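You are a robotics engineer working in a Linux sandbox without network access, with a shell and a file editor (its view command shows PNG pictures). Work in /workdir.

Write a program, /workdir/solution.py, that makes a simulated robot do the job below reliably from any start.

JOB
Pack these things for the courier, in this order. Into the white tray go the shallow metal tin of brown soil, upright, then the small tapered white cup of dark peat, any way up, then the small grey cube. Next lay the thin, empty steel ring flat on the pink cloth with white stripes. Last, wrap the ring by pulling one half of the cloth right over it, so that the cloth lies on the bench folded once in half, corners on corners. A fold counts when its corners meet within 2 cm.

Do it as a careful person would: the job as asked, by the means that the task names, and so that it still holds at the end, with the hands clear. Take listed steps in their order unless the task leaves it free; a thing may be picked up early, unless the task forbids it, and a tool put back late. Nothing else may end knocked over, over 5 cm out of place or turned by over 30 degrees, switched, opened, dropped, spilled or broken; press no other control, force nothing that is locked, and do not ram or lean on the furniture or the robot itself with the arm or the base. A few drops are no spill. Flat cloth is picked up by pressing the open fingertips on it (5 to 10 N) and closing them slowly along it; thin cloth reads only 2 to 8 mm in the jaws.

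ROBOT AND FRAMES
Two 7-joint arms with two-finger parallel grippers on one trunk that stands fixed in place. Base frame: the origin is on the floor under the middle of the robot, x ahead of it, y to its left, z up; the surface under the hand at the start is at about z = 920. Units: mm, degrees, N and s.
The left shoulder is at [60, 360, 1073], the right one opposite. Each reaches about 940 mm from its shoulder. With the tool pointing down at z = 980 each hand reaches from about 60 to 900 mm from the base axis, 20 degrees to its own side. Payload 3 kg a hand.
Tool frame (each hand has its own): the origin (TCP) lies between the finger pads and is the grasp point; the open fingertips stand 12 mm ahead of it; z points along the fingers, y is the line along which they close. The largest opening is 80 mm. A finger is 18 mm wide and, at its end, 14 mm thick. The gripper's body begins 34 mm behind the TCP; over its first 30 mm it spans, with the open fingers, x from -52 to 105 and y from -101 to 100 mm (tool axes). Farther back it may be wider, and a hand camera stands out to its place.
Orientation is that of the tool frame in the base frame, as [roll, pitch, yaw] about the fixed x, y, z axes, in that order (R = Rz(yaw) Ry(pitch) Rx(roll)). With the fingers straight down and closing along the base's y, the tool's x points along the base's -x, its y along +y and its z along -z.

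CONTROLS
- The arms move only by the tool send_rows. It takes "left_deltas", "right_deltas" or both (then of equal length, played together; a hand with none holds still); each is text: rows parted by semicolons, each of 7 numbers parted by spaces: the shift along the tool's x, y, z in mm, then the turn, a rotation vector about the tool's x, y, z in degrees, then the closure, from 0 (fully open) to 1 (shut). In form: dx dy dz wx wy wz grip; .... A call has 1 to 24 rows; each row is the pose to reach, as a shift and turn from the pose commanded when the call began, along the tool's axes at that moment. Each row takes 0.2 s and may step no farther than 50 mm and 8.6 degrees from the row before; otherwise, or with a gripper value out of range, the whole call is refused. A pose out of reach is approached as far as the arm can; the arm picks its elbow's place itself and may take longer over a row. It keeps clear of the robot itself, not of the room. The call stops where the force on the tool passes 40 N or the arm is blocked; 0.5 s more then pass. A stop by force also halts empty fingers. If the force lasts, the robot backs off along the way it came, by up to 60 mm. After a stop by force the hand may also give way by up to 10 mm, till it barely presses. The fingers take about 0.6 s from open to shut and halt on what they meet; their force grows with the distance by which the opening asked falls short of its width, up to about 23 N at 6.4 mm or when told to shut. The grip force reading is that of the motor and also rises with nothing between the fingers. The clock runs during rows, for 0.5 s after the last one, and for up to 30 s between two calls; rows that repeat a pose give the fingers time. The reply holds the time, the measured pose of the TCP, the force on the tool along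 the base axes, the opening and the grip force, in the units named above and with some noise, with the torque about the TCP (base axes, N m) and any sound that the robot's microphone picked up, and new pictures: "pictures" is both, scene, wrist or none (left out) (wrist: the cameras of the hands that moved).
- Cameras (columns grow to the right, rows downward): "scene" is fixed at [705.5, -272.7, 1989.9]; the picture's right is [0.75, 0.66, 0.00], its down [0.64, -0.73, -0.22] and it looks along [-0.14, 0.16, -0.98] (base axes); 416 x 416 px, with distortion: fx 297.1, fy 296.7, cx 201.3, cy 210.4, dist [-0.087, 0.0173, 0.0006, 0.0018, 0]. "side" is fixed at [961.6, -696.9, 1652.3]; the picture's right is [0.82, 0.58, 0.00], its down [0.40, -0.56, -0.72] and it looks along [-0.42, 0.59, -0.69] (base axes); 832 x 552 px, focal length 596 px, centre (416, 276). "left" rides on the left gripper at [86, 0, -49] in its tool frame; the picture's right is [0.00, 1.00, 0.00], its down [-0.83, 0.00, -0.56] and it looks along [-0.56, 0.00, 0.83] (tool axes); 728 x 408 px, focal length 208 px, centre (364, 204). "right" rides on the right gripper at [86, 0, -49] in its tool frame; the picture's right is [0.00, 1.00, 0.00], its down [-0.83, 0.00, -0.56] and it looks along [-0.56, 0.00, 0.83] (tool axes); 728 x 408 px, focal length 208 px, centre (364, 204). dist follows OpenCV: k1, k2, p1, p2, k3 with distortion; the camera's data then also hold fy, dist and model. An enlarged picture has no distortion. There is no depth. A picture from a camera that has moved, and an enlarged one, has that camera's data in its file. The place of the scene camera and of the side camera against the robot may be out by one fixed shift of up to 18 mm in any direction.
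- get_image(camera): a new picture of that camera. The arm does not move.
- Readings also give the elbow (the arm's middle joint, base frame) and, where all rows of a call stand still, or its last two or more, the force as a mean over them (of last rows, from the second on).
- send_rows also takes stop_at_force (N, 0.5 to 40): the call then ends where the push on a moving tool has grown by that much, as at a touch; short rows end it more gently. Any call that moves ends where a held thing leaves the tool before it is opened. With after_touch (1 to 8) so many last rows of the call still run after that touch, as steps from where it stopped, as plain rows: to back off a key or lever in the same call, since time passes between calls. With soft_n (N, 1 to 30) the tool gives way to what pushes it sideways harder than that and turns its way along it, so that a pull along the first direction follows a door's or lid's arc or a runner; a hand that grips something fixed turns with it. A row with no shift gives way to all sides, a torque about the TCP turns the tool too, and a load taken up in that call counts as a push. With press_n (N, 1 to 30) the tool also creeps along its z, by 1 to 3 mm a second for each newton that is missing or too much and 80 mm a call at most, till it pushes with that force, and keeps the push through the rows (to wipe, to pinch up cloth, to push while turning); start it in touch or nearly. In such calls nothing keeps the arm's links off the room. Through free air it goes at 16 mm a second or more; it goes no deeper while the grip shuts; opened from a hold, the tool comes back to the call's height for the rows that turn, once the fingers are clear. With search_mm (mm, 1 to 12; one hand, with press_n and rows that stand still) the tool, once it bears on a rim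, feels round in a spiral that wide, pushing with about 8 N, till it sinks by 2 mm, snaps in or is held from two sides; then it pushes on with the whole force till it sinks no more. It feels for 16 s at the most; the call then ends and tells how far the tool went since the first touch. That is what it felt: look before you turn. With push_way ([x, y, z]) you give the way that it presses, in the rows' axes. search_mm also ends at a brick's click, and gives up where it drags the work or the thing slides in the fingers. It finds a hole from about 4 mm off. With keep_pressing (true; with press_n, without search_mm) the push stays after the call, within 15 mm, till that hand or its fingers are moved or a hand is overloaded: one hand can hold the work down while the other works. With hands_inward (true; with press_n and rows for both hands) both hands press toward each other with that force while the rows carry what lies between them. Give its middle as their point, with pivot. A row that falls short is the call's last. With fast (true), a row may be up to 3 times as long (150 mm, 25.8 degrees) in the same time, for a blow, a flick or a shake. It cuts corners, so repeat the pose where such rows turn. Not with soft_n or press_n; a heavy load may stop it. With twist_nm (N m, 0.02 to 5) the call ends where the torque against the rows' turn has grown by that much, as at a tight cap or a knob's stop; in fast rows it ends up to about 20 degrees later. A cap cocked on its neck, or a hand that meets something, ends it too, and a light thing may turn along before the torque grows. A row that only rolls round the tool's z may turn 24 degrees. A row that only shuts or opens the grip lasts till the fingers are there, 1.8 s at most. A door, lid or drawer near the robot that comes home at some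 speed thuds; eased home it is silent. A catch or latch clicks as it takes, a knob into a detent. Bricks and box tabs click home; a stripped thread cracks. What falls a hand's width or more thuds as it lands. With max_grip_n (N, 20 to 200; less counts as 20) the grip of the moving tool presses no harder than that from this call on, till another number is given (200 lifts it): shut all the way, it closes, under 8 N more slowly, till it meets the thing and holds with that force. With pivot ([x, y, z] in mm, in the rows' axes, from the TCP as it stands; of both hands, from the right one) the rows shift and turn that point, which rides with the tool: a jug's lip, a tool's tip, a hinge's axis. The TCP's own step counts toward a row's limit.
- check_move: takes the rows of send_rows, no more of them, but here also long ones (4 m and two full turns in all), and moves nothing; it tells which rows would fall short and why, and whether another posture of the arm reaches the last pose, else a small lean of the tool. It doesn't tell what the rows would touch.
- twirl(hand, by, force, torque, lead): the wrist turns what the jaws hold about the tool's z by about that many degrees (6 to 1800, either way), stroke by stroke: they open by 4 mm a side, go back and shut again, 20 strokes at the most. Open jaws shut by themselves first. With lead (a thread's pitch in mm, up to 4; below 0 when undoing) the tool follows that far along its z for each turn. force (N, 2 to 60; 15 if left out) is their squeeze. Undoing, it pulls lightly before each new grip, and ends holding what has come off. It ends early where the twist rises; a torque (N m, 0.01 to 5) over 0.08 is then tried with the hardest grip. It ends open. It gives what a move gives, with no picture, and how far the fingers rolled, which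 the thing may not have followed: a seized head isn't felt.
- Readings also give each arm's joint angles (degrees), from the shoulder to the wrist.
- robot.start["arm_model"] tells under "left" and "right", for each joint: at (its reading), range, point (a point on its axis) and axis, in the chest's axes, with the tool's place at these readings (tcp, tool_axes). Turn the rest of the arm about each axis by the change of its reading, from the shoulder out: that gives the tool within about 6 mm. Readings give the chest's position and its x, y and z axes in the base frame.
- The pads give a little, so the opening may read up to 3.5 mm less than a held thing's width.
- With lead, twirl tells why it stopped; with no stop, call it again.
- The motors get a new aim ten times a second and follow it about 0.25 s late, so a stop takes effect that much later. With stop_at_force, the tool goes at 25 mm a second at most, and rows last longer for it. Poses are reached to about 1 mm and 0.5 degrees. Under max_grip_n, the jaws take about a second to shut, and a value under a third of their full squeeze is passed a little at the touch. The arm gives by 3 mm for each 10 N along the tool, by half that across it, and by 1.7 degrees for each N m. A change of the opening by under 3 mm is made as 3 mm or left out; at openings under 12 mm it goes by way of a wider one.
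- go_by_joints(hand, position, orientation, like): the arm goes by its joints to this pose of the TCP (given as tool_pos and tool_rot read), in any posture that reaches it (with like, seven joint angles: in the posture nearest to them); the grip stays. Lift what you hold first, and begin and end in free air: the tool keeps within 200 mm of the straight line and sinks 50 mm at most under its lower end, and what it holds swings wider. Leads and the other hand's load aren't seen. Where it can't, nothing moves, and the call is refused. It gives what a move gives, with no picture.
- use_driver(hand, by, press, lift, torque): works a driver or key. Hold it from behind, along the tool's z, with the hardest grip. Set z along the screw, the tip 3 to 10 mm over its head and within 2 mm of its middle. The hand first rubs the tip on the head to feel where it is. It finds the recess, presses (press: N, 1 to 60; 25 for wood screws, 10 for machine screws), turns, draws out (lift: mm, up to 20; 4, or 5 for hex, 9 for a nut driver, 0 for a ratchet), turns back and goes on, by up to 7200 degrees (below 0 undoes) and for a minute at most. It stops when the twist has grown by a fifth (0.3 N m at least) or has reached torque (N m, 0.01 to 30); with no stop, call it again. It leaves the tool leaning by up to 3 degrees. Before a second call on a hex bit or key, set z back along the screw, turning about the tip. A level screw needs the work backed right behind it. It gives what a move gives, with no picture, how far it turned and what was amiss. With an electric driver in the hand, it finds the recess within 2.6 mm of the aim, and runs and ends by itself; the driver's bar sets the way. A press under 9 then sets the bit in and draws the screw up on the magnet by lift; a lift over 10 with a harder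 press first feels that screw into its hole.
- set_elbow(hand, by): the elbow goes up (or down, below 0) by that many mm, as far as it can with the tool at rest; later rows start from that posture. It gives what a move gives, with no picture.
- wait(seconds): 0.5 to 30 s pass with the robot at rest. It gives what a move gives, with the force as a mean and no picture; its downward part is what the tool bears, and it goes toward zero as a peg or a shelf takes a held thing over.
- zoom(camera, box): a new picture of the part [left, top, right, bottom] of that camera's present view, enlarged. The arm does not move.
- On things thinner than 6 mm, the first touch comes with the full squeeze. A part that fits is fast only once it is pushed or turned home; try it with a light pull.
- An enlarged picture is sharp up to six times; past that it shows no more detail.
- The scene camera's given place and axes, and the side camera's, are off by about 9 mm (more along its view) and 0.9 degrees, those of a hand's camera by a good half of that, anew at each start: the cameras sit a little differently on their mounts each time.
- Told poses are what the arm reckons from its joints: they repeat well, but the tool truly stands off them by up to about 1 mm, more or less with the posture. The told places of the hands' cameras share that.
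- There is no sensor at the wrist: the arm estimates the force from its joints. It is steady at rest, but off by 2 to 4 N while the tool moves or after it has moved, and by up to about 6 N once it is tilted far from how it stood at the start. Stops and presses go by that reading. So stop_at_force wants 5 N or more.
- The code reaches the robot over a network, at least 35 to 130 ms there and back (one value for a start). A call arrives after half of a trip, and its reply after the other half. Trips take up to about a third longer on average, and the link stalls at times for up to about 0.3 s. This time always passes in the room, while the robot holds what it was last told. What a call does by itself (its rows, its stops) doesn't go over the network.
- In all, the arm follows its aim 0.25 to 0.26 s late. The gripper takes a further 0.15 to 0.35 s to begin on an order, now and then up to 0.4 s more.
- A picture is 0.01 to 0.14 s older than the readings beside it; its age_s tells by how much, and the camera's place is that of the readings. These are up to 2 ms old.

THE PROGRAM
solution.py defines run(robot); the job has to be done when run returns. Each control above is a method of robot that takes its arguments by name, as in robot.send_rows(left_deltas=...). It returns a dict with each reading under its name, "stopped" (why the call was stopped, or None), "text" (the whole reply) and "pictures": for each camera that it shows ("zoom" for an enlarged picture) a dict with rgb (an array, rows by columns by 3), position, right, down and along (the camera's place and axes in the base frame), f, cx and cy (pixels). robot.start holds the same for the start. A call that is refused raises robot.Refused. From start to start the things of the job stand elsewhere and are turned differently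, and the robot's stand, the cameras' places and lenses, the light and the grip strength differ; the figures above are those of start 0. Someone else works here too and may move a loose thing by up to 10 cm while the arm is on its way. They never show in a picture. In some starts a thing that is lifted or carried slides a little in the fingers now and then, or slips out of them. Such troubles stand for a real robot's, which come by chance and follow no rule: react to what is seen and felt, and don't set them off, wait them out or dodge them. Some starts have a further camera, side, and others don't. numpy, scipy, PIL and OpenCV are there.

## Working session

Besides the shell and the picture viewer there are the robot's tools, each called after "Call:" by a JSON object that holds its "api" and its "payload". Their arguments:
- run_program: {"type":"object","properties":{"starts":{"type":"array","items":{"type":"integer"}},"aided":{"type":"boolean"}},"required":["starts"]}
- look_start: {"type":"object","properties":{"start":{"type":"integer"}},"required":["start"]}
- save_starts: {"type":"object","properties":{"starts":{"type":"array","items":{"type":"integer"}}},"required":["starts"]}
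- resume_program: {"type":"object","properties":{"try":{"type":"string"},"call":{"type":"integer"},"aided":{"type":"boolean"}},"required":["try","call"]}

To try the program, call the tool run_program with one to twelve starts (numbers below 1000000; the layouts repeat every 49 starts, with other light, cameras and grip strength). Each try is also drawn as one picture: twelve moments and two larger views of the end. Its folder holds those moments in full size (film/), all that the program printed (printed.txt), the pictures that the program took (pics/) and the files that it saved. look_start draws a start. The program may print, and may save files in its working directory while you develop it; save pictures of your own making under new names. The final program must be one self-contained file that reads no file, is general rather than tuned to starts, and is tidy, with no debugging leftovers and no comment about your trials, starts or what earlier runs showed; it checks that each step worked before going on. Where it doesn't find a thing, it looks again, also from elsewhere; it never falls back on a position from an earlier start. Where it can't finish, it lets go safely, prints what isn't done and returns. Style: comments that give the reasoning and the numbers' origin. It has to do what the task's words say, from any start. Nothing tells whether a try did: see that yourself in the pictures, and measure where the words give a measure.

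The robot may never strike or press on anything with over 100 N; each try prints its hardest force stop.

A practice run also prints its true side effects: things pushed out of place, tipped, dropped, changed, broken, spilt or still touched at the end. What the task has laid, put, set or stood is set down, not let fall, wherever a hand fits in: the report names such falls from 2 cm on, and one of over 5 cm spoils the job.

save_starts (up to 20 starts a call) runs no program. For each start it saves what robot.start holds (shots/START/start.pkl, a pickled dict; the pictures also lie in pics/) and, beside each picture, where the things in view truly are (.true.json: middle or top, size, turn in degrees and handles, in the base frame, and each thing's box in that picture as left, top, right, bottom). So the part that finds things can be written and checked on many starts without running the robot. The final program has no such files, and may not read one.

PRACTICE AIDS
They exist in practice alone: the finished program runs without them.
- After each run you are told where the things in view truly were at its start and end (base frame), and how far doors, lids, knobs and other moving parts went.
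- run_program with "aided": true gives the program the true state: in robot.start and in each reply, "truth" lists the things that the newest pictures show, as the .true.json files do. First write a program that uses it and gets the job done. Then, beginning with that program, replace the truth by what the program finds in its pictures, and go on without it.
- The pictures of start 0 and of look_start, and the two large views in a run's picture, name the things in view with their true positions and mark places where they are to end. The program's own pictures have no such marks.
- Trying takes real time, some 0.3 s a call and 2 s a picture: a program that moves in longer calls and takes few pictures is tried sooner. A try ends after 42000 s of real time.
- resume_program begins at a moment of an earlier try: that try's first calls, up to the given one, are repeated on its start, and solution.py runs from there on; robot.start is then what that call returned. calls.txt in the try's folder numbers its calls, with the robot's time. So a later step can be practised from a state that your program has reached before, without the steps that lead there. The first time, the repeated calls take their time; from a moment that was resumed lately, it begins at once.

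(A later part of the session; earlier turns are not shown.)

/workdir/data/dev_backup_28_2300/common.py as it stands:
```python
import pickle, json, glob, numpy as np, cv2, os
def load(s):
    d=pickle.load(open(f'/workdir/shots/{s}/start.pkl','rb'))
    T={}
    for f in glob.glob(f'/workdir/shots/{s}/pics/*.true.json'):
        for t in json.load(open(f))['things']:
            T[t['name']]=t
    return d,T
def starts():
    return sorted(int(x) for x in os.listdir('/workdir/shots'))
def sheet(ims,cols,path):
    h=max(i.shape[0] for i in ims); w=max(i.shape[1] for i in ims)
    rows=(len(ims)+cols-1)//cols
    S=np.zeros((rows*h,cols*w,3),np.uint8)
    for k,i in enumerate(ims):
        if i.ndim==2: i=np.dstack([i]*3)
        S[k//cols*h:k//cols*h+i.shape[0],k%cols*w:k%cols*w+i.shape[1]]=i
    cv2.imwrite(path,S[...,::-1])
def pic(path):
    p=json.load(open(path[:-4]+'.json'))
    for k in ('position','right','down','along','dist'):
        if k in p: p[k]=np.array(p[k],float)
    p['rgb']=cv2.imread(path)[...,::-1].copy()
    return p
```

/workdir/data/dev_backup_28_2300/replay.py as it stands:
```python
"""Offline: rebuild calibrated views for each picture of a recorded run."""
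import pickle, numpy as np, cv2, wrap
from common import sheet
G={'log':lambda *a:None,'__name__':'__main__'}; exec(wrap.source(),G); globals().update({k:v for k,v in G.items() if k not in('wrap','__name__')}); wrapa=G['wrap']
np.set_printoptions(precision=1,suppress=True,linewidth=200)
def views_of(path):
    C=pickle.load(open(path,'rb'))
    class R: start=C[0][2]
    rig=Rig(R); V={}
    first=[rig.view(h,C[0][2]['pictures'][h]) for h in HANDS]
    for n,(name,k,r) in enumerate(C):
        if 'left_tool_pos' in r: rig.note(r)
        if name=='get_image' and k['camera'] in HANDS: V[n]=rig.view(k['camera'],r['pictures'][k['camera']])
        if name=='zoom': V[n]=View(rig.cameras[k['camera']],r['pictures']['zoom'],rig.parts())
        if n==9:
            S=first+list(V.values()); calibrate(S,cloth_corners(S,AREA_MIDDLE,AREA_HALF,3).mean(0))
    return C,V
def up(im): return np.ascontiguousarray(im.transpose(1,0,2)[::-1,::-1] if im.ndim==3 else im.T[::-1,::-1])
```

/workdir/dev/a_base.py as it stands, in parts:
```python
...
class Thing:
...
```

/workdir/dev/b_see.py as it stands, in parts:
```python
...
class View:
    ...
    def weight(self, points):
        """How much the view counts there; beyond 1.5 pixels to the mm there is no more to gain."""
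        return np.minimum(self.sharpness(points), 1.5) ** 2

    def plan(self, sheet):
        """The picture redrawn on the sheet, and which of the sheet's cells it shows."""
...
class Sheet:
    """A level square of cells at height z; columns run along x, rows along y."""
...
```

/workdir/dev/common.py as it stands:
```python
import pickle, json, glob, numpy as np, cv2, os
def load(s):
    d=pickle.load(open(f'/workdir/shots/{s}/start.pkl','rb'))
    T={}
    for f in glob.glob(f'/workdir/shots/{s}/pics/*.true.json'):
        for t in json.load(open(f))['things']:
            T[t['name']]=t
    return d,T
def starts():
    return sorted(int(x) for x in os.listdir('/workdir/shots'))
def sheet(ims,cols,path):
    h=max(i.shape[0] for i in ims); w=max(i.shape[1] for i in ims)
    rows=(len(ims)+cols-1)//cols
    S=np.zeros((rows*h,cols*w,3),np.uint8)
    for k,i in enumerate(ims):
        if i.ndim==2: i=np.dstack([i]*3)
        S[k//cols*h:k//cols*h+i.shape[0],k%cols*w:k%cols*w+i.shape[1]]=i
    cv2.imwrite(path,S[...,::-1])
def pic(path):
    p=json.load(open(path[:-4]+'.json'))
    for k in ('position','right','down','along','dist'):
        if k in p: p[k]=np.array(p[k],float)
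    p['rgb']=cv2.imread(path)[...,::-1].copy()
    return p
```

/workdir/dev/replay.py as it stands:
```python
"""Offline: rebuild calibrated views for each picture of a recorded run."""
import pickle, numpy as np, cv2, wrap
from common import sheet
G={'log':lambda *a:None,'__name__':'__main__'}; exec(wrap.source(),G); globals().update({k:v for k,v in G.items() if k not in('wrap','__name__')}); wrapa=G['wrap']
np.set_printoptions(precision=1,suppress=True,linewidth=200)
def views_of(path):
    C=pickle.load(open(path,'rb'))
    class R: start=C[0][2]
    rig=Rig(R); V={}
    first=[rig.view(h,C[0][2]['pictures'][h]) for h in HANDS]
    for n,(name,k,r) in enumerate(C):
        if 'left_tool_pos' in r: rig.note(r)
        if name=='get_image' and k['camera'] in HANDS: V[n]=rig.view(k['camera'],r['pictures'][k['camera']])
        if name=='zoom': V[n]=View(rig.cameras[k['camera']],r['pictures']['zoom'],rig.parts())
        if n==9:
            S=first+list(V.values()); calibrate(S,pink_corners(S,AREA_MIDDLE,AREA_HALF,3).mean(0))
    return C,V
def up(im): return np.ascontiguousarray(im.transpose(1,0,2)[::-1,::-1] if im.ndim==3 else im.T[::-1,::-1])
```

Call:
{"api": "run_program", "payload": {"starts": [57,59,63,66,67,69,74,78,2,5,80,82], "aided": true}}

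```text
start 57: the program ran to its end; ended at 97 s after 75 calls; force stops 0; side effects: none; picture: runs/027_start57/film.png
truly, at the start (base frame, mm): wet soil tin middle [427.0, 231.0, 934.0], turned 33.0 degrees; sample tray middle [604.0, 269.0, 935.0], turned 176.0 degrees; peat crucible middle [442.0, 126.0, 940.0], turned -147.0 degrees; test mortar cube middle [399.0, 320.0, 945.0], turned -71.0 degrees; specimen ring middle [762.0, 41.0, 930.0], turned -120.0 degrees; dish cloth middle [561.0, -71.0, 921.0], its own corners [[405.0, 88.0, 921.0], [403.0, -215.0, 921.0], [707.0, -223.0, 921.0], [709.0, 79.0, 921.0]], 100% lying open; island right side top [650.0, 0.0, 920.0], turned -90.0 degrees; rubber bung middle [740.0, 264.0, 934.0], turned -90.0 degrees
truly, at the end (base frame, mm): wet soil tin middle [586.0, 239.0, 938.0], turned 31.0 degrees; sample tray middle [605.0, 271.0, 935.0], turned 178.0 degrees; peat crucible middle [442.0, 126.0, 940.0], turned -147.0 degrees; test mortar cube middle [399.0, 320.0, 945.0], turned -71.0 degrees; specimen ring middle [762.0, 41.0, 930.0], turned -120.0 degrees; dish cloth middle [561.0, -71.0, 921.0], its own corners [[405.0, 88.0, 921.0], [403.0, -215.0, 921.0], [707.0, -223.0, 921.0], [709.0, 79.0, 921.0]], 100% lying open; island right side top [650.0, 0.0, 920.0], turned -90.0 degrees; rubber bung middle [740.0, 264.0, 934.0], turned -90.0 degrees; red clay sample bag middle [920.0, 230.0, 929.0]
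truly, parts that move: core cabinet left drawer slides from 0 (shut) to 360 (open) mm: 0 at the start, 0 to 0 on the way, 0 at the end
ok Done: finding the things.
 Trying again: injected drop.
 Done: the tin into the tray.
 Done: the cup into the tray.
 Done: the cube into the tray.
 Done: the ring onto the cloth.
 Done: the fold over the ring.

start 59: the program ran to its end; ended at 69 s after 57 calls; force stops 0; side effects: oven tin tipped; picture: runs/027_start59/film.png
truly, at the start (base frame, mm): wet soil tin middle [507.0, 245.0, 934.0], turned 175.0 degrees; sample tray middle [666.0, 157.0, 935.0], turned 108.0 degrees; peat crucible middle [431.0, 244.0, 940.0], turned -74.0 degrees; test mortar cube middle [434.0, 129.0, 945.0], turned -14.0 degrees; specimen ring middle [849.0, -229.0, 930.0], turned 162.0 degrees; dish cloth middle [611.0, -121.0, 921.0], its own corners [[455.0, 37.0, 921.0], [453.0, -265.0, 921.0], [757.0, -274.0, 921.0], [759.0, 29.0, 921.0]], 100% lying open; island right side top [700.0, -50.0, 920.0], turned -90.0 degrees; rubber bung middle [841.0, 240.0, 934.0], turned -90.0 degrees
truly, at the end (base frame, mm): wet soil tin middle [609.0, 193.0, 954.0], turned -135.0 degrees; sample tray middle [666.0, 157.0, 935.0], turned 108.0 degrees; peat crucible middle [431.0, 244.0, 940.0], turned -74.0 degrees; test mortar cube middle [434.0, 129.0, 945.0], turned -14.0 degrees; specimen ring middle [849.0, -229.0, 930.0], turned 162.0 degrees; dish cloth middle [611.0, -121.0, 921.0], its own corners [[455.0, 37.0, 921.0], [453.0, -265.0, 921.0], [757.0, -274.0, 921.0], [759.0, 29.0, 921.0]], 100% lying open; island right side top [700.0, -50.0, 920.0], turned -90.0 degrees
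ok Done: finding the things.
 Trying again: injected drop.
 Not done: the tin into the tray; the cup into the tray; the cube into the tray; the ring onto the cloth; the fold over the ring. Reason: the tin is not to be seen.

start 63: the program ran to its end; ended at 130 s after 95 calls; force stops 0; side effects: none; picture: runs/027_start63/film.png
truly, at the start (base frame, mm): wet soil tin middle [454.0, 220.0, 934.0], turned -78.0 degrees; sample tray middle [615.0, 222.0, 935.0], turned 85.0 degrees; peat crucible middle [379.0, 135.0, 940.0], turned -58.0 degrees; test mortar cube middle [472.0, 340.0, 945.0], turned -90.0 degrees; specimen ring middle [820.0, -98.0, 930.0], turned 96.0 degrees; dish cloth middle [561.0, -71.0, 921.0], its own corners [[405.0, 88.0, 921.0], [403.0, -215.0, 921.0], [707.0, -223.0, 921.0], [709.0, 79.0, 921.0]], 100% lying open; island right side top [650.0, 0.0, 920.0], turned -90.0 degrees; rubber bung middle [775.0, 290.0, 934.0], turned -90.0 degrees
truly, at the end (base frame, mm): wet soil tin middle [580.0, 212.0, 938.0], turned -132.0 degrees; sample tray middle [615.0, 222.0, 935.0], turned 85.0 degrees; peat crucible middle [379.0, 135.0, 940.0], turned -58.0 degrees; test mortar cube middle [472.0, 340.0, 945.0], turned -90.0 degrees; specimen ring middle [820.0, -98.0, 930.0], turned 96.0 degrees; dish cloth middle [561.0, -71.0, 921.0], its own corners [[405.0, 88.0, 921.0], [403.0, -215.0, 921.0], [707.0, -223.0, 921.0], [709.0, 79.0, 921.0]], 100% lying open; island right side top [650.0, 0.0, 920.0], turned -90.0 degrees; rubber bung middle [775.0, 290.0, 934.0], turned -90.0 degrees; red clay sample bag middle [920.0, 230.0, 929.0]
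truly, parts that move: core cabinet left drawer slides from 0 (shut) to 360 (open) mm: 0 at the start, 0 to 0 on the way, 0 at the end
ok Done: finding the things.
 Trying again: injected drop.
 Done: the tin into the tray.
 Done: the cup into the tray.
 Done: the cube into the tray.
 Done: the ring onto the cloth.
 Done: the fold over the ring.

start 66: the program ran to its end; ended at 703 s after 485 calls; force stops 0; side effects: booking tray was pushed out of place; picture: runs/027_start66/film.png
truly, at the start (base frame, mm): wet soil tin middle [333.0, 207.0, 934.0], turned 46.0 degrees; sample tray middle [570.0, 180.0, 935.0], turned -90.0 degrees; peat crucible middle [420.0, 98.0, 940.0], turned -136.0 degrees; test mortar cube middle [320.0, 101.0, 945.0], turned -54.0 degrees; specimen ring middle [816.0, -229.0, 930.0], turned 143.0 degrees; dish cloth middle [511.0, -121.0, 921.0], its own corners [[355.0, 37.0, 921.0], [353.0, -265.0, 921.0], [657.0, -274.0, 921.0], [659.0, 29.0, 921.0]], 100% lying open; island right side top [600.0, -50.0, 920.0], turned -90.0 degrees; rubber bung middle [730.0, 240.0, 934.0], turned -90.0 degrees; rubber stamp middle [930.0, -120.0, 959.0], turned 0.0 degrees; red clay sample bag middle [870.0, 180.0, 929.0]
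truly, at the end (base frame, mm): wet soil tin middle [509.0, -38.0, 935.0], turned 111.0 degrees; sample tray middle [642.0, -62.0, 936.0], turned -74.0 degrees; peat crucible middle [420.0, 98.0, 940.0], turned -136.0 degrees; test mortar cube middle [320.0, 101.0, 945.0], turned -54.0 degrees; specimen ring middle [816.0, -229.0, 930.0], turned 143.0 degrees; dish cloth middle [511.0, -121.0, 921.0], its own corners [[355.0, 37.0, 921.0], [353.0, -265.0, 921.0], [657.0, -274.0, 921.0], [659.0, 29.0, 921.0]], 100% lying open; island right side top [600.0, -50.0, 920.0], turned -90.0 degrees; rubber bung middle [751.0, 238.0, 934.0], turned -75.0 degrees
truly, parts that move: core cabinet left drawer slides from 0 (shut) to 360 (open) mm: 0 at the start, 0 to 0 on the way, 0 at the end
ok Done: finding the things.
 Trying again: injected drop.
 Trying again: the place for the tin is not clear.
 Trying again: the place for the tin is not clear.
 Trying again: the place for the tin is not clear.
 Trying again: the place for the tin is not clear.
 Trying again: the place for the tin is not clear.
 Trying again: the place for the tin is not clear.
 Trying again: a move was cut short (stopped in row 5 (right hand): the held thing left the tool; the commanded pose is now the measured one).
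 Not done: the tin into the tray; the cup into the tray; the cube into the tray; the ring onto the cloth; the fold over the ring. Reason: the tin would not stay where it was put.

start 67: the program ran to its end; ended at 68 s after 57 calls; force stops 0; side effects: oven tin tipped; picture: runs/027_start67/film.png
truly, at the start (base frame, mm): wet soil tin middle [388.0, 261.0, 934.0], turned -53.0 degrees; sample tray middle [622.0, 230.0, 935.0], turned -90.0 degrees; peat crucible middle [468.0, 139.0, 940.0], turned -48.0 degrees; test mortar cube middle [373.0, 395.0, 945.0], turned -107.0 degrees; specimen ring middle [810.0, -176.0, 930.0], turned -23.0 degrees; dish cloth middle [561.0, -71.0, 921.0], its own corners [[405.0, 87.0, 921.0], [403.0, -215.0, 921.0], [707.0, -224.0, 921.0], [709.0, 79.0, 921.0]], 100% lying open; island right side top [650.0, 0.0, 920.0], turned -90.0 degrees; rubber bung middle [782.0, 290.0, 934.0], turned -90.0 degrees; rubber stamp middle [980.0, -70.0, 959.0], turned 0.0 degrees
truly, at the end (base frame, mm): wet soil tin middle [525.0, 342.0, 950.0], turned 72.0 degrees; sample tray middle [622.0, 230.0, 935.0], turned -90.0 degrees; peat crucible middle [468.0, 139.0, 940.0], turned -48.0 degrees; test mortar cube middle [373.0, 395.0, 945.0], turned -107.0 degrees; specimen ring middle [810.0, -176.0, 930.0], turned -23.0 degrees; dish cloth middle [561.0, -71.0, 921.0], its own corners [[405.0, 87.0, 921.0], [403.0, -215.0, 921.0], [707.0, -224.0, 921.0], [709.0, 79.0, 921.0]], 100% lying open; island right side top [650.0, 0.0, 920.0], turned -90.0 degrees; rubber stamp middle [980.0, -70.0, 959.0], turned 0.0 degrees
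ok Done: finding the things.
 Trying again: injected drop.
 Not done: the tin into the tray; the cup into the tray; the cube into the tray; the ring onto the cloth; the fold over the ring. Reason: the tin is not to be seen.

start 69: the program ran to its end; ended at 72 s after 57 calls; force stops 0; side effects: oven tin tipped; picture: runs/027_start69/film.png
truly, at the start (base frame, mm): wet soil tin middle [488.0, 199.0, 934.0], turned -92.0 degrees; sample tray middle [631.0, 180.0, 935.0], turned -90.0 degrees; peat crucible middle [399.0, 93.0, 940.0], turned 32.0 degrees; test mortar cube middle [390.0, 209.0, 945.0], turned -73.0 degrees; specimen ring middle [872.0, -90.0, 930.0], turned -153.0 degrees; dish cloth middle [561.0, -121.0, 921.0], its own corners [[405.0, 37.0, 921.0], [403.0, -265.0, 921.0], [707.0, -274.0, 921.0], [709.0, 29.0, 921.0]], 100% lying open; island right side top [650.0, -50.0, 920.0], turned -90.0 degrees
truly, at the end (base frame, mm): wet soil tin middle [593.0, 197.0, 954.0], turned -93.0 degrees; sample tray middle [631.0, 180.0, 935.0], turned -90.0 degrees; peat crucible middle [399.0, 93.0, 940.0], turned 32.0 degrees; test mortar cube middle [390.0, 209.0, 945.0], turned -73.0 degrees; specimen ring middle [872.0, -90.0, 930.0], turned -153.0 degrees; dish cloth middle [561.0, -121.0, 921.0], its own corners [[405.0, 37.0, 921.0], [403.0, -265.0, 921.0], [707.0, -274.0, 921.0], [709.0, 29.0, 921.0]], 100% lying open; island right side top [650.0, -50.0, 920.0], turned -90.0 degrees; rubber stamp middle [980.0, -120.0, 959.0], turned 0.0 degrees
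ok Done: finding the things.
 Trying again: injected drop.
 Not done: the tin into the tray; the cup into the tray; the cube into the tray; the ring onto the cloth; the fold over the ring. Reason: the tin is not to be seen.

start 74: the program ran to its end; ended at 69 s after 57 calls; force stops 0; side effects: oven tin tipped; picture: runs/027_start74/film.png
truly, at the start (base frame, mm): wet soil tin middle [340.0, 225.0, 934.0], turned 126.0 degrees; sample tray middle [564.0, 196.0, 935.0], turned 3.0 degrees; peat crucible middle [316.0, -4.0, 940.0], turned 4.0 degrees; test mortar cube middle [426.0, 290.0, 945.0], turned -90.0 degrees; specimen ring middle [719.0, -196.0, 930.0], turned -134.0 degrees; dish cloth middle [511.0, -121.0, 921.0], its own corners [[355.0, 37.0, 921.0], [353.0, -265.0, 921.0], [657.0, -274.0, 921.0], [659.0, 29.0, 921.0]], 100% lying open; island right side top [600.0, -50.0, 920.0], turned -90.0 degrees; rubber bung middle [729.0, 240.0, 934.0], turned -90.0 degrees; rubber stamp middle [930.0, -120.0, 959.0], turned 0.0 degrees; red clay sample bag middle [870.0, 180.0, 929.0]
truly, at the end (base frame, mm): 
ok Done: finding the things.
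 Trying again: injected drop.
 Not done: the tin into the tray; the cup into the tray; the cube into the tray; the ring onto the cloth; the fold over the ring. Reason: the tin is not to be seen.

start 78: the program ran to its end; ended at 117 s after 90 calls; force stops 0; side effects: none; picture: runs/027_start78/film.png
truly, at the start (base frame, mm): wet soil tin middle [364.0, 201.0, 934.0], turned 98.0 degrees; sample tray middle [621.0, 121.0, 935.0], turned 83.0 degrees; peat crucible middle [476.0, -4.0, 940.0], turned 167.0 degrees; test mortar cube middle [365.0, 381.0, 945.0], turned 65.0 degrees; specimen ring middle [861.0, -312.0, 930.0], turned -148.0 degrees; dish cloth middle [561.0, -221.0, 921.0], its own corners [[405.0, -63.0, 921.0], [403.0, -365.0, 921.0], [707.0, -374.0, 921.0], [709.0, -71.0, 921.0]], 100% lying open; island right side top [650.0, -150.0, 920.0], turned -90.0 degrees; rubber bung middle [782.0, 140.0, 934.0], turned -90.0 degrees
truly, at the end (base frame, mm): wet soil tin middle [586.0, 121.0, 938.0], turned 73.0 degrees; sample tray middle [621.0, 121.0, 935.0], turned 83.0 degrees; peat crucible middle [476.0, -4.0, 940.0], turned 167.0 degrees; test mortar cube middle [365.0, 381.0, 945.0], turned 65.0 degrees; specimen ring middle [861.0, -312.0, 930.0], turned -148.0 degrees; dish cloth middle [561.0, -221.0, 921.0], its own corners [[405.0, -63.0, 921.0], [403.0, -365.0, 921.0], [707.0, -374.0, 921.0], [709.0, -71.0, 921.0]], 100% lying open; island right side top [650.0, -150.0, 920.0], turned -90.0 degrees; rubber bung middle [782.0, 140.0, 934.0], turned -90.0 degrees; red clay sample bag middle [920.0, 80.0, 929.0]
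truly, parts that move: core cabinet left drawer slides from 0 (shut) to 360 (open) mm: 0 at the start, 0 to 0 on the way, 0 at the end
ok Done: finding the things.
 Trying again: injected drop.
 Done: the tin into the tray.
 Done: the cup into the tray.
 Done: the cube into the tray.
 Done: the ring onto the cloth.
 Done: the fold over the ring.

start 2: the program ran to its end; ended at 94 s after 74 calls; force stops 0; side effects: none; picture: runs/027_start2/film.png
truly, at the start (base frame, mm): wet soil tin middle [383.0, 345.0, 934.0], turned -64.0 degrees; sample tray middle [600.0, 225.0, 935.0], turned 91.0 degrees; peat crucible middle [445.0, 141.0, 940.0], turned -140.0 degrees; test mortar cube middle [394.0, 232.0, 945.0], turned 12.0 degrees; specimen ring middle [849.0, -76.0, 930.0], turned -35.0 degrees; dish cloth middle [561.0, -71.0, 921.0], its own corners [[405.0, 87.0, 921.0], [403.0, -215.0, 921.0], [707.0, -224.0, 921.0], [709.0, 79.0, 921.0]], 100% lying open; island right side top [650.0, 0.0, 920.0], turned -90.0 degrees; rubber bung middle [777.0, 290.0, 934.0], turned -90.0 degrees; rubber stamp middle [980.0, -70.0, 959.0], turned 0.0 degrees
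truly, at the end (base frame, mm): wet soil tin middle [563.0, 220.0, 938.0], turned -109.0 degrees; sample tray middle [600.0, 225.0, 935.0], turned 91.0 degrees; peat crucible middle [576.0, 10.0, 941.0], turned -151.0 degrees; test mortar cube middle [394.0, 232.0, 945.0], turned 12.0 degrees; specimen ring middle [849.0, -76.0, 930.0], turned -35.0 degrees; dish cloth middle [561.0, -71.0, 921.0], its own corners [[406.0, 87.0, 921.0], [403.0, -215.0, 921.0], [707.0, -224.0, 921.0], [709.0, 79.0, 921.0]], 100% lying open; island right side top [650.0, 0.0, 920.0], turned -90.0 degrees; rubber stamp middle [980.0, -70.0, 959.0], turned 0.0 degrees
ok Done: finding the things.
 Done: the tin into the tray.
 Trying again: injected drop.
 Not done: the cup into the tray; the cube into the tray; the ring onto the cloth; the fold over the ring. Reason: the cup is not to be seen.

start 5: the program ran to its end; ended at 90 s after 64 calls; force stops 0; side effects: none; picture: runs/027_start5/film.png
truly, at the start (base frame, mm): wet soil tin middle [435.0, 191.0, 934.0], turned 81.0 degrees; sample tray middle [605.0, 225.0, 935.0], turned -177.0 degrees; peat crucible middle [359.0, 47.0, 940.0], turned 7.0 degrees; test mortar cube middle [424.0, 267.0, 945.0], turned -11.0 degrees; specimen ring middle [767.0, 125.0, 930.0], turned -51.0 degrees; dish cloth middle [561.0, -121.0, 921.0], its own corners [[405.0, 37.0, 921.0], [403.0, -265.0, 921.0], [707.0, -274.0, 921.0], [709.0, 29.0, 921.0]], 100% lying open; island right side top [650.0, -50.0, 920.0], turned -90.0 degrees; rubber bung middle [783.0, 240.0, 934.0], turned -90.0 degrees
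truly, at the end (base frame, mm): wet soil tin middle [593.0, 191.0, 938.0], turned 97.0 degrees; sample tray middle [605.0, 225.0, 935.0], turned -177.0 degrees; peat crucible middle [572.0, 261.0, 942.0], turned 24.0 degrees; test mortar cube middle [424.0, 267.0, 945.0], turned -12.0 degrees; specimen ring middle [767.0, 125.0, 930.0], turned -51.0 degrees; dish cloth middle [561.0, -121.0, 921.0], its own corners [[405.0, 37.0, 921.0], [403.0, -265.0, 921.0], [707.0, -274.0, 921.0], [709.0, 29.0, 921.0]], 100% lying open; island right side top [650.0, -50.0, 920.0], turned -90.0 degrees; rubber bung middle [783.0, 240.0, 934.0], turned -90.0 degrees; red clay sample bag middle [920.0, 180.0, 929.0]
truly, parts that move: core cabinet left drawer slides from 0 (shut) to 360 (open) mm: 0 at the start, 0 to 0 on the way, 0 at the end
ok Done: finding the things.
 Done: the tin into the tray.
 Trying again: injected drop.
 Done: the cup into the tray.
 Done: the cube into the tray.
 Done: the ring onto the cloth.
 Done: the fold over the ring.

start 80: the program ran to its end; ended at 97 s after 74 calls; force stops 0; side effects: none; picture: runs/027_start80/film.png
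truly, at the start (base frame, mm): wet soil tin middle [432.0, 143.0, 934.0], turned -68.0 degrees; sample tray middle [621.0, 208.0, 935.0], turned -86.0 degrees; peat crucible middle [362.0, -44.0, 940.0], turned -59.0 degrees; test mortar cube middle [391.0, 298.0, 945.0], turned -97.0 degrees; specimen ring middle [826.0, -204.0, 930.0], turned -135.0 degrees; dish cloth middle [561.0, -121.0, 921.0], its own corners [[405.0, 37.0, 921.0], [403.0, -265.0, 921.0], [707.0, -274.0, 921.0], [709.0, 29.0, 921.0]], 100% lying open; island right side top [650.0, -50.0, 920.0], turned -90.0 degrees; rubber bung middle [753.0, 240.0, 934.0], turned -90.0 degrees
truly, at the end (base frame, mm): wet soil tin middle [587.0, 195.0, 938.0], turned -39.0 degrees; sample tray middle [621.0, 208.0, 935.0], turned -86.0 degrees; peat crucible middle [621.0, 147.0, 942.0], turned -175.0 degrees; test mortar cube middle [391.0, 298.0, 945.0], turned -97.0 degrees; specimen ring middle [826.0, -204.0, 930.0], turned -135.0 degrees; dish cloth middle [561.0, -121.0, 921.0], its own corners [[405.0, 37.0, 921.0], [403.0, -265.0, 921.0], [707.0, -274.0, 921.0], [709.0, 29.0, 921.0]], 100% lying open; island right side top [650.0, -50.0, 920.0], turned -90.0 degrees; rubber stamp middle [980.0, -120.0, 959.0], turned 0.0 degrees
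truly, parts that move: core cabinet left drawer slides from 0 (shut) to 360 (open) mm: 0 at the start, 0 to 0 on the way, 0 at the end
ok Done: finding the things.
 Done: the tin into the tray.
 Trying again: injected drop.
 Done: the cup into the tray.
 Done: the cube into the tray.
 Done: the ring onto the cloth.
 Done: the fold over the ring.

start 82: the program ran to its end; ended at 95 s after 64 calls; force stops 0; side effects: none; picture: runs/027_start82/film.png
truly, at the start (base frame, mm): wet soil tin middle [378.0, 126.0, 934.0], turned 85.0 degrees; sample tray middle [630.0, 183.0, 935.0], turned -65.0 degrees; peat crucible middle [460.0, 229.0, 940.0], turned 135.0 degrees; test mortar cube middle [375.0, 207.0, 945.0], turned -20.0 degrees; specimen ring middle [822.0, 58.0, 930.0], turned -172.0 degrees; dish cloth middle [561.0, -121.0, 921.0], its own corners [[405.0, 37.0, 921.0], [403.0, -265.0, 921.0], [707.0, -274.0, 921.0], [709.0, 29.0, 921.0]], 100% lying open; island right side top [650.0, -50.0, 920.0], turned -90.0 degrees; rubber bung middle [777.0, 240.0, 934.0], turned -90.0 degrees
truly, at the end (base frame, mm): wet soil tin middle [604.0, 156.0, 938.0], turned 25.0 degrees; sample tray middle [630.0, 183.0, 935.0], turned -65.0 degrees; peat crucible middle [665.0, 176.0, 942.0], turned -63.0 degrees; test mortar cube middle [375.0, 207.0, 945.0], turned -20.0 degrees; specimen ring middle [822.0, 58.0, 930.0], turned -172.0 degrees; dish cloth middle [561.0, -121.0, 921.0], its own corners [[405.0, 37.0, 921.0], [403.0, -265.0, 921.0], [707.0, -274.0, 921.0], [709.0, 29.0, 921.0]], 100% lying open; island right side top [650.0, -50.0, 920.0], turned -90.0 degrees; rubber bung middle [777.0, 240.0, 934.0], turned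 -90.0 degrees; red clay sample bag middle [920.0, 180.0, 929.0]
ok Done: finding the things.
 Done: the tin into the tray.
 Trying again: injected drop.
 Done: the cup into the tray.
 Done: the cube into the tray.
 Done: the ring onto the cloth.
 Done: the fold over the ring.
```

```bash
cd /workdir/runs; grep -v 'check every' 027_start66/log.txt | sed -n '/injected/,$p' | grep -vE 'update (cup|cube|ring)|still' | cut -c1-150 | sed -n '1,75p'
```

```text
Trying again: injected drop.
    #23 t34.6 rows 1 l [ 474.5  206.  1003. ] F[ 2. -0.  1.] w0.0 g22 
    #24 t35.9 rows 1 l [ 474.5  206.  1002.9] F[-1. -1. -0.] w75.9 g0 
    #25 t36.6 rows 1 l [ 474.5  205.9 1003.2] F[ 1. -0.  0.] w75.9 g0 
    #27 t38.9 rows 8 l [ 474.9  205.7 1150. ] F[2. 0. 0.] w80.1 g0 
  update tray [569.7 179.8] 90.07 0.69 [0.6 0.1]
  search tin 0 [474.4 206. ] 0.00
    #31 t42.8 rows 8 l [ 474.1  205.4 1150.3] F[2. 0. 1.] w80.1 g0 
  update tray [569.5 179.8] 90.07 0.72 [-0.2  0. ]
  search tin 0 [474.4 206. ] 0.00
    #35 t46.4 rows 8 l [ 450.5  300.3 1149.3] F[ 1. -2.  0.] w80.1 g0 
  update tray [569.5 180. ] 90.07 0.75 [0.  0.2]
  search tin 0 [454.2 219. ] 0.00
    #39 t50.1 rows 10 l [ 449.3   -0.1 1150.4] F[1. 1. 1.] w80.1 g0 
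  update tray [569.6 180.1] 90.07 0.66 [0.1 0.1]
  search tin 0 [450.   0.] 0.00
    #43 t55.1 rows 14 l [ 330.6  480.9 1219.1] F[ 0. -2.  0.] w80.1 g0 r [ 449.9 -299.6 1150.5] F[-1. -0. -1.] w80.1 g0 
  search tin 0 [ 619.4 -319.8] 0.00
    #47 t58.2 rows 11 l [ 657.7  306.4 1149.9] F[ 1. -2.  0.] w80.1 g0 r [ 329.5 -479.6 1220.4] F[-1.  0.  0.] w80.1 g0 
  update tray [569.9 180.4] 90.07 0.58 [0.4 0.4]
  search tin 0 [727.4 245.9] 0.00
    #51 t62.8 rows 12 l [ 591.3   82.8 1150.3] F[ 1. -0.  1.] w80.1 g0 
  update tray [570.6 177.2] 90.07 0.60 [ 0.7 -3.3]
  search tin 0 [ 926.8 -113.5] 0.18
    #55 t68.4 rows 14 l [ 329.   480.  1218.9] F[ 0. -1. -2.] w80.1 g0 r [ 657.6 -306.9 1150.5] F[-0. -1.  0.] w80.1 g0 
  search tin 0 [ 925.6 -113.8] 0.18
  lying tin 77 [449.  222.5] 11.08 0.31 -3.88
righting [np.float64(201.28538343795898), np.float64(59.57612603831799), np.float64(67.0325775753122), np.float64(243.72072333547183)] ['left', array(
    #59 t72.3 rows 11 l [ 448.5  222.  1024.6] F[ 2. -2.  2.] w80.1 g0 r [ 330.1 -480.2 1220.5] F[-0.  0. -1.] w80.1 g0 
    #60 t75.8 rows 15 l [449.2 223.1 954.7] F[ 2. -1.  2.] w80.1 g0 
    #61 t77.1 rows 1 l [448.9 222.8 954.8] F[-0. -3.  1.] w62.0 g28 
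      TRUTH sample tray [568. 188. 935.] yaw -81.0 tilt 0
width 62.00
    #62 t78.9 rows 6 l [448.5 222.6 999.1] F[-0. -1. -3.] w60.7 g28 
      TRUTH wet soil tin [447. 224. 996.] yaw -166.0 tilt 93
      TRUTH sample tray [564. 192. 958.] yaw -79.0 tilt 13
    #63 t79.6 rows 1 l [449.5 223.2 998.9] F[ 0. -2. -2.] w60.7 g28 
    #65 t85.2 rows 22 l [ 507.9 -119.   990.7] F[ 0. -1.  2.] w59.2 g28 
      TRUTH wet soil tin [ 509. -123.  986.] yaw 159.0 tilt 55
      TRUTH sample tray [642. -62. 936.] yaw -74.0 tilt 0
      TRUTH rubber bung [751. 238. 934.] yaw -75.0 tilt 0
    #66 t87.9 rows 10 l [ 506.6 -118.   957.9] F[ 1. -0.  1.] w59.2 g28 stopped in row 10 (left hand): the force on the tool changed by as muc
      TRUTH wet soil tin [ 508. -122.  953.] yaw 157.0 tilt 54
    #67 t89.2 rows 1 l [ 506.4 -117.3  957. ] F[ 0. -1.  1.] w80.1 g0 
      TRUTH wet soil tin [ 506. -109.  935.] yaw 118.0 tilt 0
    #68 t91.1 rows 7 l [ 506.3 -117.7 1035.2] F[ 0. -0.  0.] w80.1 g0 
    #70 t95.3 rows 17 l [ 329.4  480.7 1219.5] F[ 0. -1.  2.] w80.1 g0 r [ 506.2 -117.9 1149.9] F[-1. -0.  1.] w80.1 g0 
  search tin 0 [ 506.  -108.6] 0.71
approach tin right [ 506.  -108.6  939.    30.     0.    76. ] [537.  165.1 943.   15.    0.   70. ]
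    #74 t98.3 rows 7 r [ 505.3 -108.6  993.8] F[ 0. -0.  0.] w75.9 g0 
  update tray [614.3  50.3] 103.56 0.08 [  43.7 -126.9]
  update tin [ 506.9 -108. ] 0.00 0.80 [1.  0.6]
    #78 t104.2 rows 12 r [ 507.6 -108.3  938.5] F[ 0. -1.  1.] w75.9 g0 
    #79 t106.1 rows 1 r [ 507.7 -108.3  938.7] F[ 0. -1.  1.] w60.1 g28 
width 60.10
    #80 t107.8 rows 6 r [ 506.9 -107.6  984.2] F[-1. -0. -0.] w60.1 g28 
      TRUTH wet soil tin [ 505. -109.  980.] yaw 118.0 tilt 0
put [537.  165.1 943.   15.    0.   70. ]
    #82 t111.5 rows 12 r [536.8 164.8 982.3] F[-2.  0. -1.] w60.1 g29 
      TRUTH wet soil tin [535. 164. 979.] yaw 103.0 tilt 0
  update tray [689.3 234.5] 0.00 0.16 [118.7  57.3]
    #86 t117.2 rows 12 r [ 507.4 -107.9  979.6] F[-0. -0. -0.] w60.1 g28 
      TRUTH wet soil tin [ 506. -109.  976.] yaw 118.0 tilt 1
  update tray [697.8 230.8] 179.07 0.18 [127.2  53.7]
put [537.  165.1 943.   15.    0.   70. ]
    #90 t123.4 rows 12 r [537.6 165.3 983.3] F[-0. -1. -1.] w60.1 g28 
      TRUTH wet soil tin [536. 165. 980.] yaw 103.0 tilt 0
  update tray [688.2 235.1] 0.00 0.17 [117.6  57.9]
    #94 t129.1 rows 12 r [ 505.7 -108.4  979.6] F[ 1.  0. -0.] w60.1 g28 
      TRUTH wet soil tin [ 505. -109.  976.] yaw 118.0 tilt 0
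  update tray [697.9 230.9] 178.53 0.20 [127.3  53.7]
put [537.  165.1 943.   15.    0.   70. ]
    #98 t135.3 rows 12 r [536.5 165.4 984.7] F[-0. -2. -0.] w60.1 g28 
      TRUTH wet soil tin [535. 165. 981.] yaw 103.0 tilt 0
  update tray [698.4 234.1] 2.16 0.19 [127.8  56.9]
```

```bash
cd /workdir/runs; for s in 57 59 63 66 67 69 74 78; do echo "== $s"; sed -n '/Done: finding/,/injected/p' 027_start$s/log.txt | grep 'TRUTH wet' | tail -1; sed -n '/injected/,$p' 027_start$s/log.txt | grep -E 'lying tin|righting|TRUTH wet' | cut -c1-130 | head -5; done; for s in 2 80; do echo == $s; sed -n '/injected/,$p' 027_start$s/log.txt | grep -E 'search|in tray|TRUTH peat|faint' | cut -c1-100 | tr '\n' ';' | sed 's/  */ /g'; done; cd ../dev; python rep.py 027 >/dev/null; ls -la ../data/runs/027*
```

```text
== 57
      TRUTH wet soil tin [527. 225. 953.] yaw 49.0 tilt 39
      TRUTH wet soil tin [530. 225. 952.] yaw 47.0 tilt 36
  lying tin 2677 [533.7 202. ] -2.77 0.19 25.65
      TRUTH wet soil tin [536. 224. 951.] yaw 46.0 tilt 30
      TRUTH wet soil tin [532. 223. 953.] yaw 50.0 tilt 37
      TRUTH wet soil tin [530. 225. 990.] yaw 50.0 tilt 36
== 59
      TRUTH wet soil tin [609. 193. 954.] yaw -135.0 tilt 90
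  lying tin 608 [586.1 177.6] 106.61 0.22 -32.65
== 63
      TRUTH wet soil tin [486. 175. 950.] yaw -97.0 tilt 90
  lying tin 30 [486.1 171.6] 84.46 0.41 12.19
righting [np.float64(3.006180226912962), np.float64(1.6821263443418573), np.float64(2.8613624966783053), np.float64(1.681899585990
      TRUTH wet soil tin [486. 172. 950.] yaw -96.0 tilt 90
      TRUTH wet soil tin [486. 172. 994.] yaw -96.0 tilt 90
      TRUTH wet soil tin [552. -70. 986.] yaw -97.0 tilt 25
== 66
      TRUTH wet soil tin [447. 224. 950.] yaw -170.0 tilt 90
  lying tin 77 [449.  222.5] 11.08 0.31 -3.88
righting [np.float64(201.28538343795898), np.float64(59.57612603831799), np.float64(67.0325775753122), np.float64(243.720723335471
      TRUTH wet soil tin [447. 224. 996.] yaw -166.0 tilt 93
      TRUTH wet soil tin [ 509. -123.  986.] yaw 159.0 tilt 55
      TRUTH wet soil tin [ 508. -122.  953.] yaw 157.0 tilt 54
== 67
      TRUTH wet soil tin [525. 342. 950.] yaw 72.0 tilt 90
== 69
      TRUTH wet soil tin [593. 197. 954.] yaw -93.0 tilt 90
== 74
      TRUTH wet soil tin [450. 205. 979.] yaw 127.0 tilt 0
== 78
      TRUTH wet soil tin [502. 159. 950.] yaw 84.0 tilt 90
  lying tin 33 [502.3 159.7] 83.07 0.43 11.12
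righting [np.float64(16.865420799869717), np.float64(128.04733957202825), np.float64(16.048222802548025), np.float64(127.777221753
      TRUTH wet soil tin [503. 161. 995.] yaw 83.0 tilt 90
      TRUTH wet soil tin [ 550. -219.  986.] yaw 102.0 tilt 25
      TRUTH wet soil tin [ 552. -218.  946.] yaw 102.0 tilt 25
== 2
 search cup 0 [556.9 107.6] 0.27; search cup 10 [540.2 147.2] 0.31; search cup 0 [557.5 109.1] 0.23; search cup 10 [539.5 147. ] 0.30; search cup 0 [274.3 412.5] 0.22; search cup 10 [324.9 377.4] 0.30; search cup 0 [ 430. -189.5] 0.19; search cup 10 [535.3 152.8] 0.24; search cup 0 [ 275.4 -402.4] 0.23; search cup 10 [ 299.8 -457.8] 0.20; search cup 0 [775.3 210. ] 0.17; search cup 10 [757.2 479.6] 0.32; search cup 0 [726. 55.6] 0.17; search cup 10 [578.6 7.9] 0.24; search cup 0 [ 726.3 -119.1] 0.15; search cup 10 [ 781.6 -237.7] 0.10; in tray [547.6 279.6] 0.23;== 80
 search cup 0 [690.5 -58. ] 0.23; search cup 10 [619.9 145.7] 0.49; search cup 0 [455.7 274. ] 0.21; search cup 10 [619.4 145.4] 0.40; search cup 0 [270.3 416.2] 0.27; search cup 10 [619.6 146.6] 0.41; search cup 0 [587.7 86.3] 0.16; search cup 10 [619.6 148.2] 0.40; search cup 0 [ 308.8 -260.2] 0.22; search cup 10 [ 294.5 -467.7] 0.17; search cup 0 [911.4 279.7] 0.17; search cup 10 [619.6 148.5] 0.42; search cup 0 [ 729.2 -171.9] 0.22; search cup 10 [619.6 148.2] 0.41; search cup 0 [ 939.6 -273.3] 0.20; search cup 10 [ 684.3 -228. ] 0.09;-rw-r--r-- 1 agent agent  25938454 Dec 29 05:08 ../data/runs/027_2.pkl
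-rw-r--r-- 1 agent agent  20275930 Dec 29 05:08 ../data/runs/027_5.pkl
-rw-r--r-- 1 agent agent  25944337 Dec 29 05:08 ../data/runs/027_57.pkl
-rw-r--r-- 1 agent agent  21657546 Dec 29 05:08 ../data/runs/027_59.pkl
-rw-r--r-- 1 agent agent  28833053 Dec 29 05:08 ../data/runs/027_63.pkl
-rw-r--r-- 1 agent agent 145586280 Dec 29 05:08 ../data/runs/027_66.pkl
-rw-r--r-- 1 agent agent  21658138 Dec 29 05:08 ../data/runs/027_67.pkl
-rw-r--r-- 1 agent agent  21658719 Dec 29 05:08 ../data/runs/027_69.pkl
-rw-r--r-- 1 agent agent  21601900 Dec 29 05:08 ../data/runs/027_74.pkl
-rw-r--r-- 1 agent agent  27406704 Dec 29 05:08 ../data/runs/027_78.pkl
-rw-r--r-- 1 agent agent  25941310 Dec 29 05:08 ../data/runs/027_80.pkl
-rw-r--r-- 1 agent agent  20282748 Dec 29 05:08 ../data/runs/027_82.pkl
```

```bash
cd /workdir/dev; rm ../data/runs/027_66.pkl; python - <<'EOF'
import pickle
C=pickle.load(open('/workdir/runs/027_start66/calls.pkl','rb')); pickle.dump(C[:58],open('/workdir/data/runs/027_66.pkl','wb'))
EOF
cat > t_ly3.py <<'EOF'
from replay import *
import sys,time,functools
NAME={'tin':'wet soil tin','cup':'peat crucible'}
CASES=[('025',18,'tin'),('027',59,'tin'),('027',63,'tin'),('027',66,'tin'),('027',67,'tin'),('027',69,'tin'),('027',78,'tin'),('027',74,'tin'),('027',57,'tin'),('027',2,'cup'),('027',5,'cup'),('027',80,'cup'),('027',82,'cup')]
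def case(run,s,name):
    C,V=views_of(f'/workdir/data/runs/{run}_{s}.pkl')
    # the first search: the first look from z=1150 on
    looks=[]
    for n,c in enumerate(C):
        if c[0]=='send_rows': z=max(c[2]['left_tool_pos'][2]*(abs(c[2]['left_tool_pos'][2]-1150)<6),c[2]['right_tool_pos'][2]*(abs(c[2]['right_tool_pos'][2]-1150)<6))
        if c[0]=='get_image' and n>12:
            if z: looks.append(n)
            elif looks: break
    T={}
    for n in range(looks[-1]+2):
        for t in C[n][2].get('truth',[]): T[t['name']]=t
    others=[Thing(k,np.array(T[n]['centre'][:2]),T[n]['yaw']) for k,n in((TIN,'wet soil tin'),(CUP,'peat crucible'),(CUBE,'test mortar cube'),(RING,'specimen ring'),(TRAY,'sample tray')) if k.name!=name]
    drop=[c[2] for c in C[:looks[0]] if c[0]=='send_rows'][-2]
    return [V[i] for n in looks for i in (n,n+1)],T[NAME[name]],others,np.array(drop['left_tool_pos'][:2])
if __name__=='__main__':
    cols=[]
    for c in CASES:
        V,T,O,p=case(*c); print(c,len(V)//2,T['centre'],T['yaw'],T['tilt'],p)
        sh=Sheet(T['centre'],55,T['centre'][2],0.65); H=[v for v in V if v.told[0][2]<1500]; H=(H[:2]+sorted(H[2:],key=lambda v:-v.weight(np.array(T['centre'])))[:1]+H)[:3]
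        cols.append(np.vstack([up(np.where(m[...,None],im,im//3)) for im,m in (v.plan(sh) for v in H)]))
    sheet(cols,7,'/workdir/view/a.png')
EOF
python t_ly3.py
```

```text
('025', 18, 'tin') 8 [505.0, 228.0, 950.0] -90.0 90 [587.5 215.9]
('027', 59, 'tin') 8 [609.0, 193.0, 954.0] -135.0 90 [596.1 228.8]
('027', 63, 'tin') 9 [556.0, -64.0, 935.0] -87.0 0 [523.1 183.4]
('027', 66, 'tin') 8 [447.0, 224.0, 950.0] -170.0 90 [474.5 205.9]
('027', 67, 'tin') 8 [525.0, 342.0, 950.0] 72.0 90 [521.6 261.1]
('027', 69, 'tin') 8 [593.0, 197.0, 954.0] -93.0 90 [561.6 198. ]
('027', 78, 'tin') 9 [555.0, -219.0, 935.0] 103.0 0 [537.2 153.2]
('027', 74, 'tin') 8 [450.0, 205.0, 979.0] 127.0 0 [448.6 204.3]
('027', 57, 'tin') 8 [532.0, 224.0, 952.0] 46.0 33 [515.2 228.3]
('027', 2, 'cup') 8 [576.0, 10.0, 941.0] -151.0 180 [554.9 117.3]
('027', 5, 'cup') 1 [473.0, 236.0, 938.0] 58.0 79 [500.8 226.5]
('027', 80, 'cup') 8 [621.0, 147.0, 942.0] -175.0 79 [628.3 117. ]
('027', 82, 'cup') 1 [538.0, 282.0, 938.0] -171.0 79 [546.2 252.7]
```

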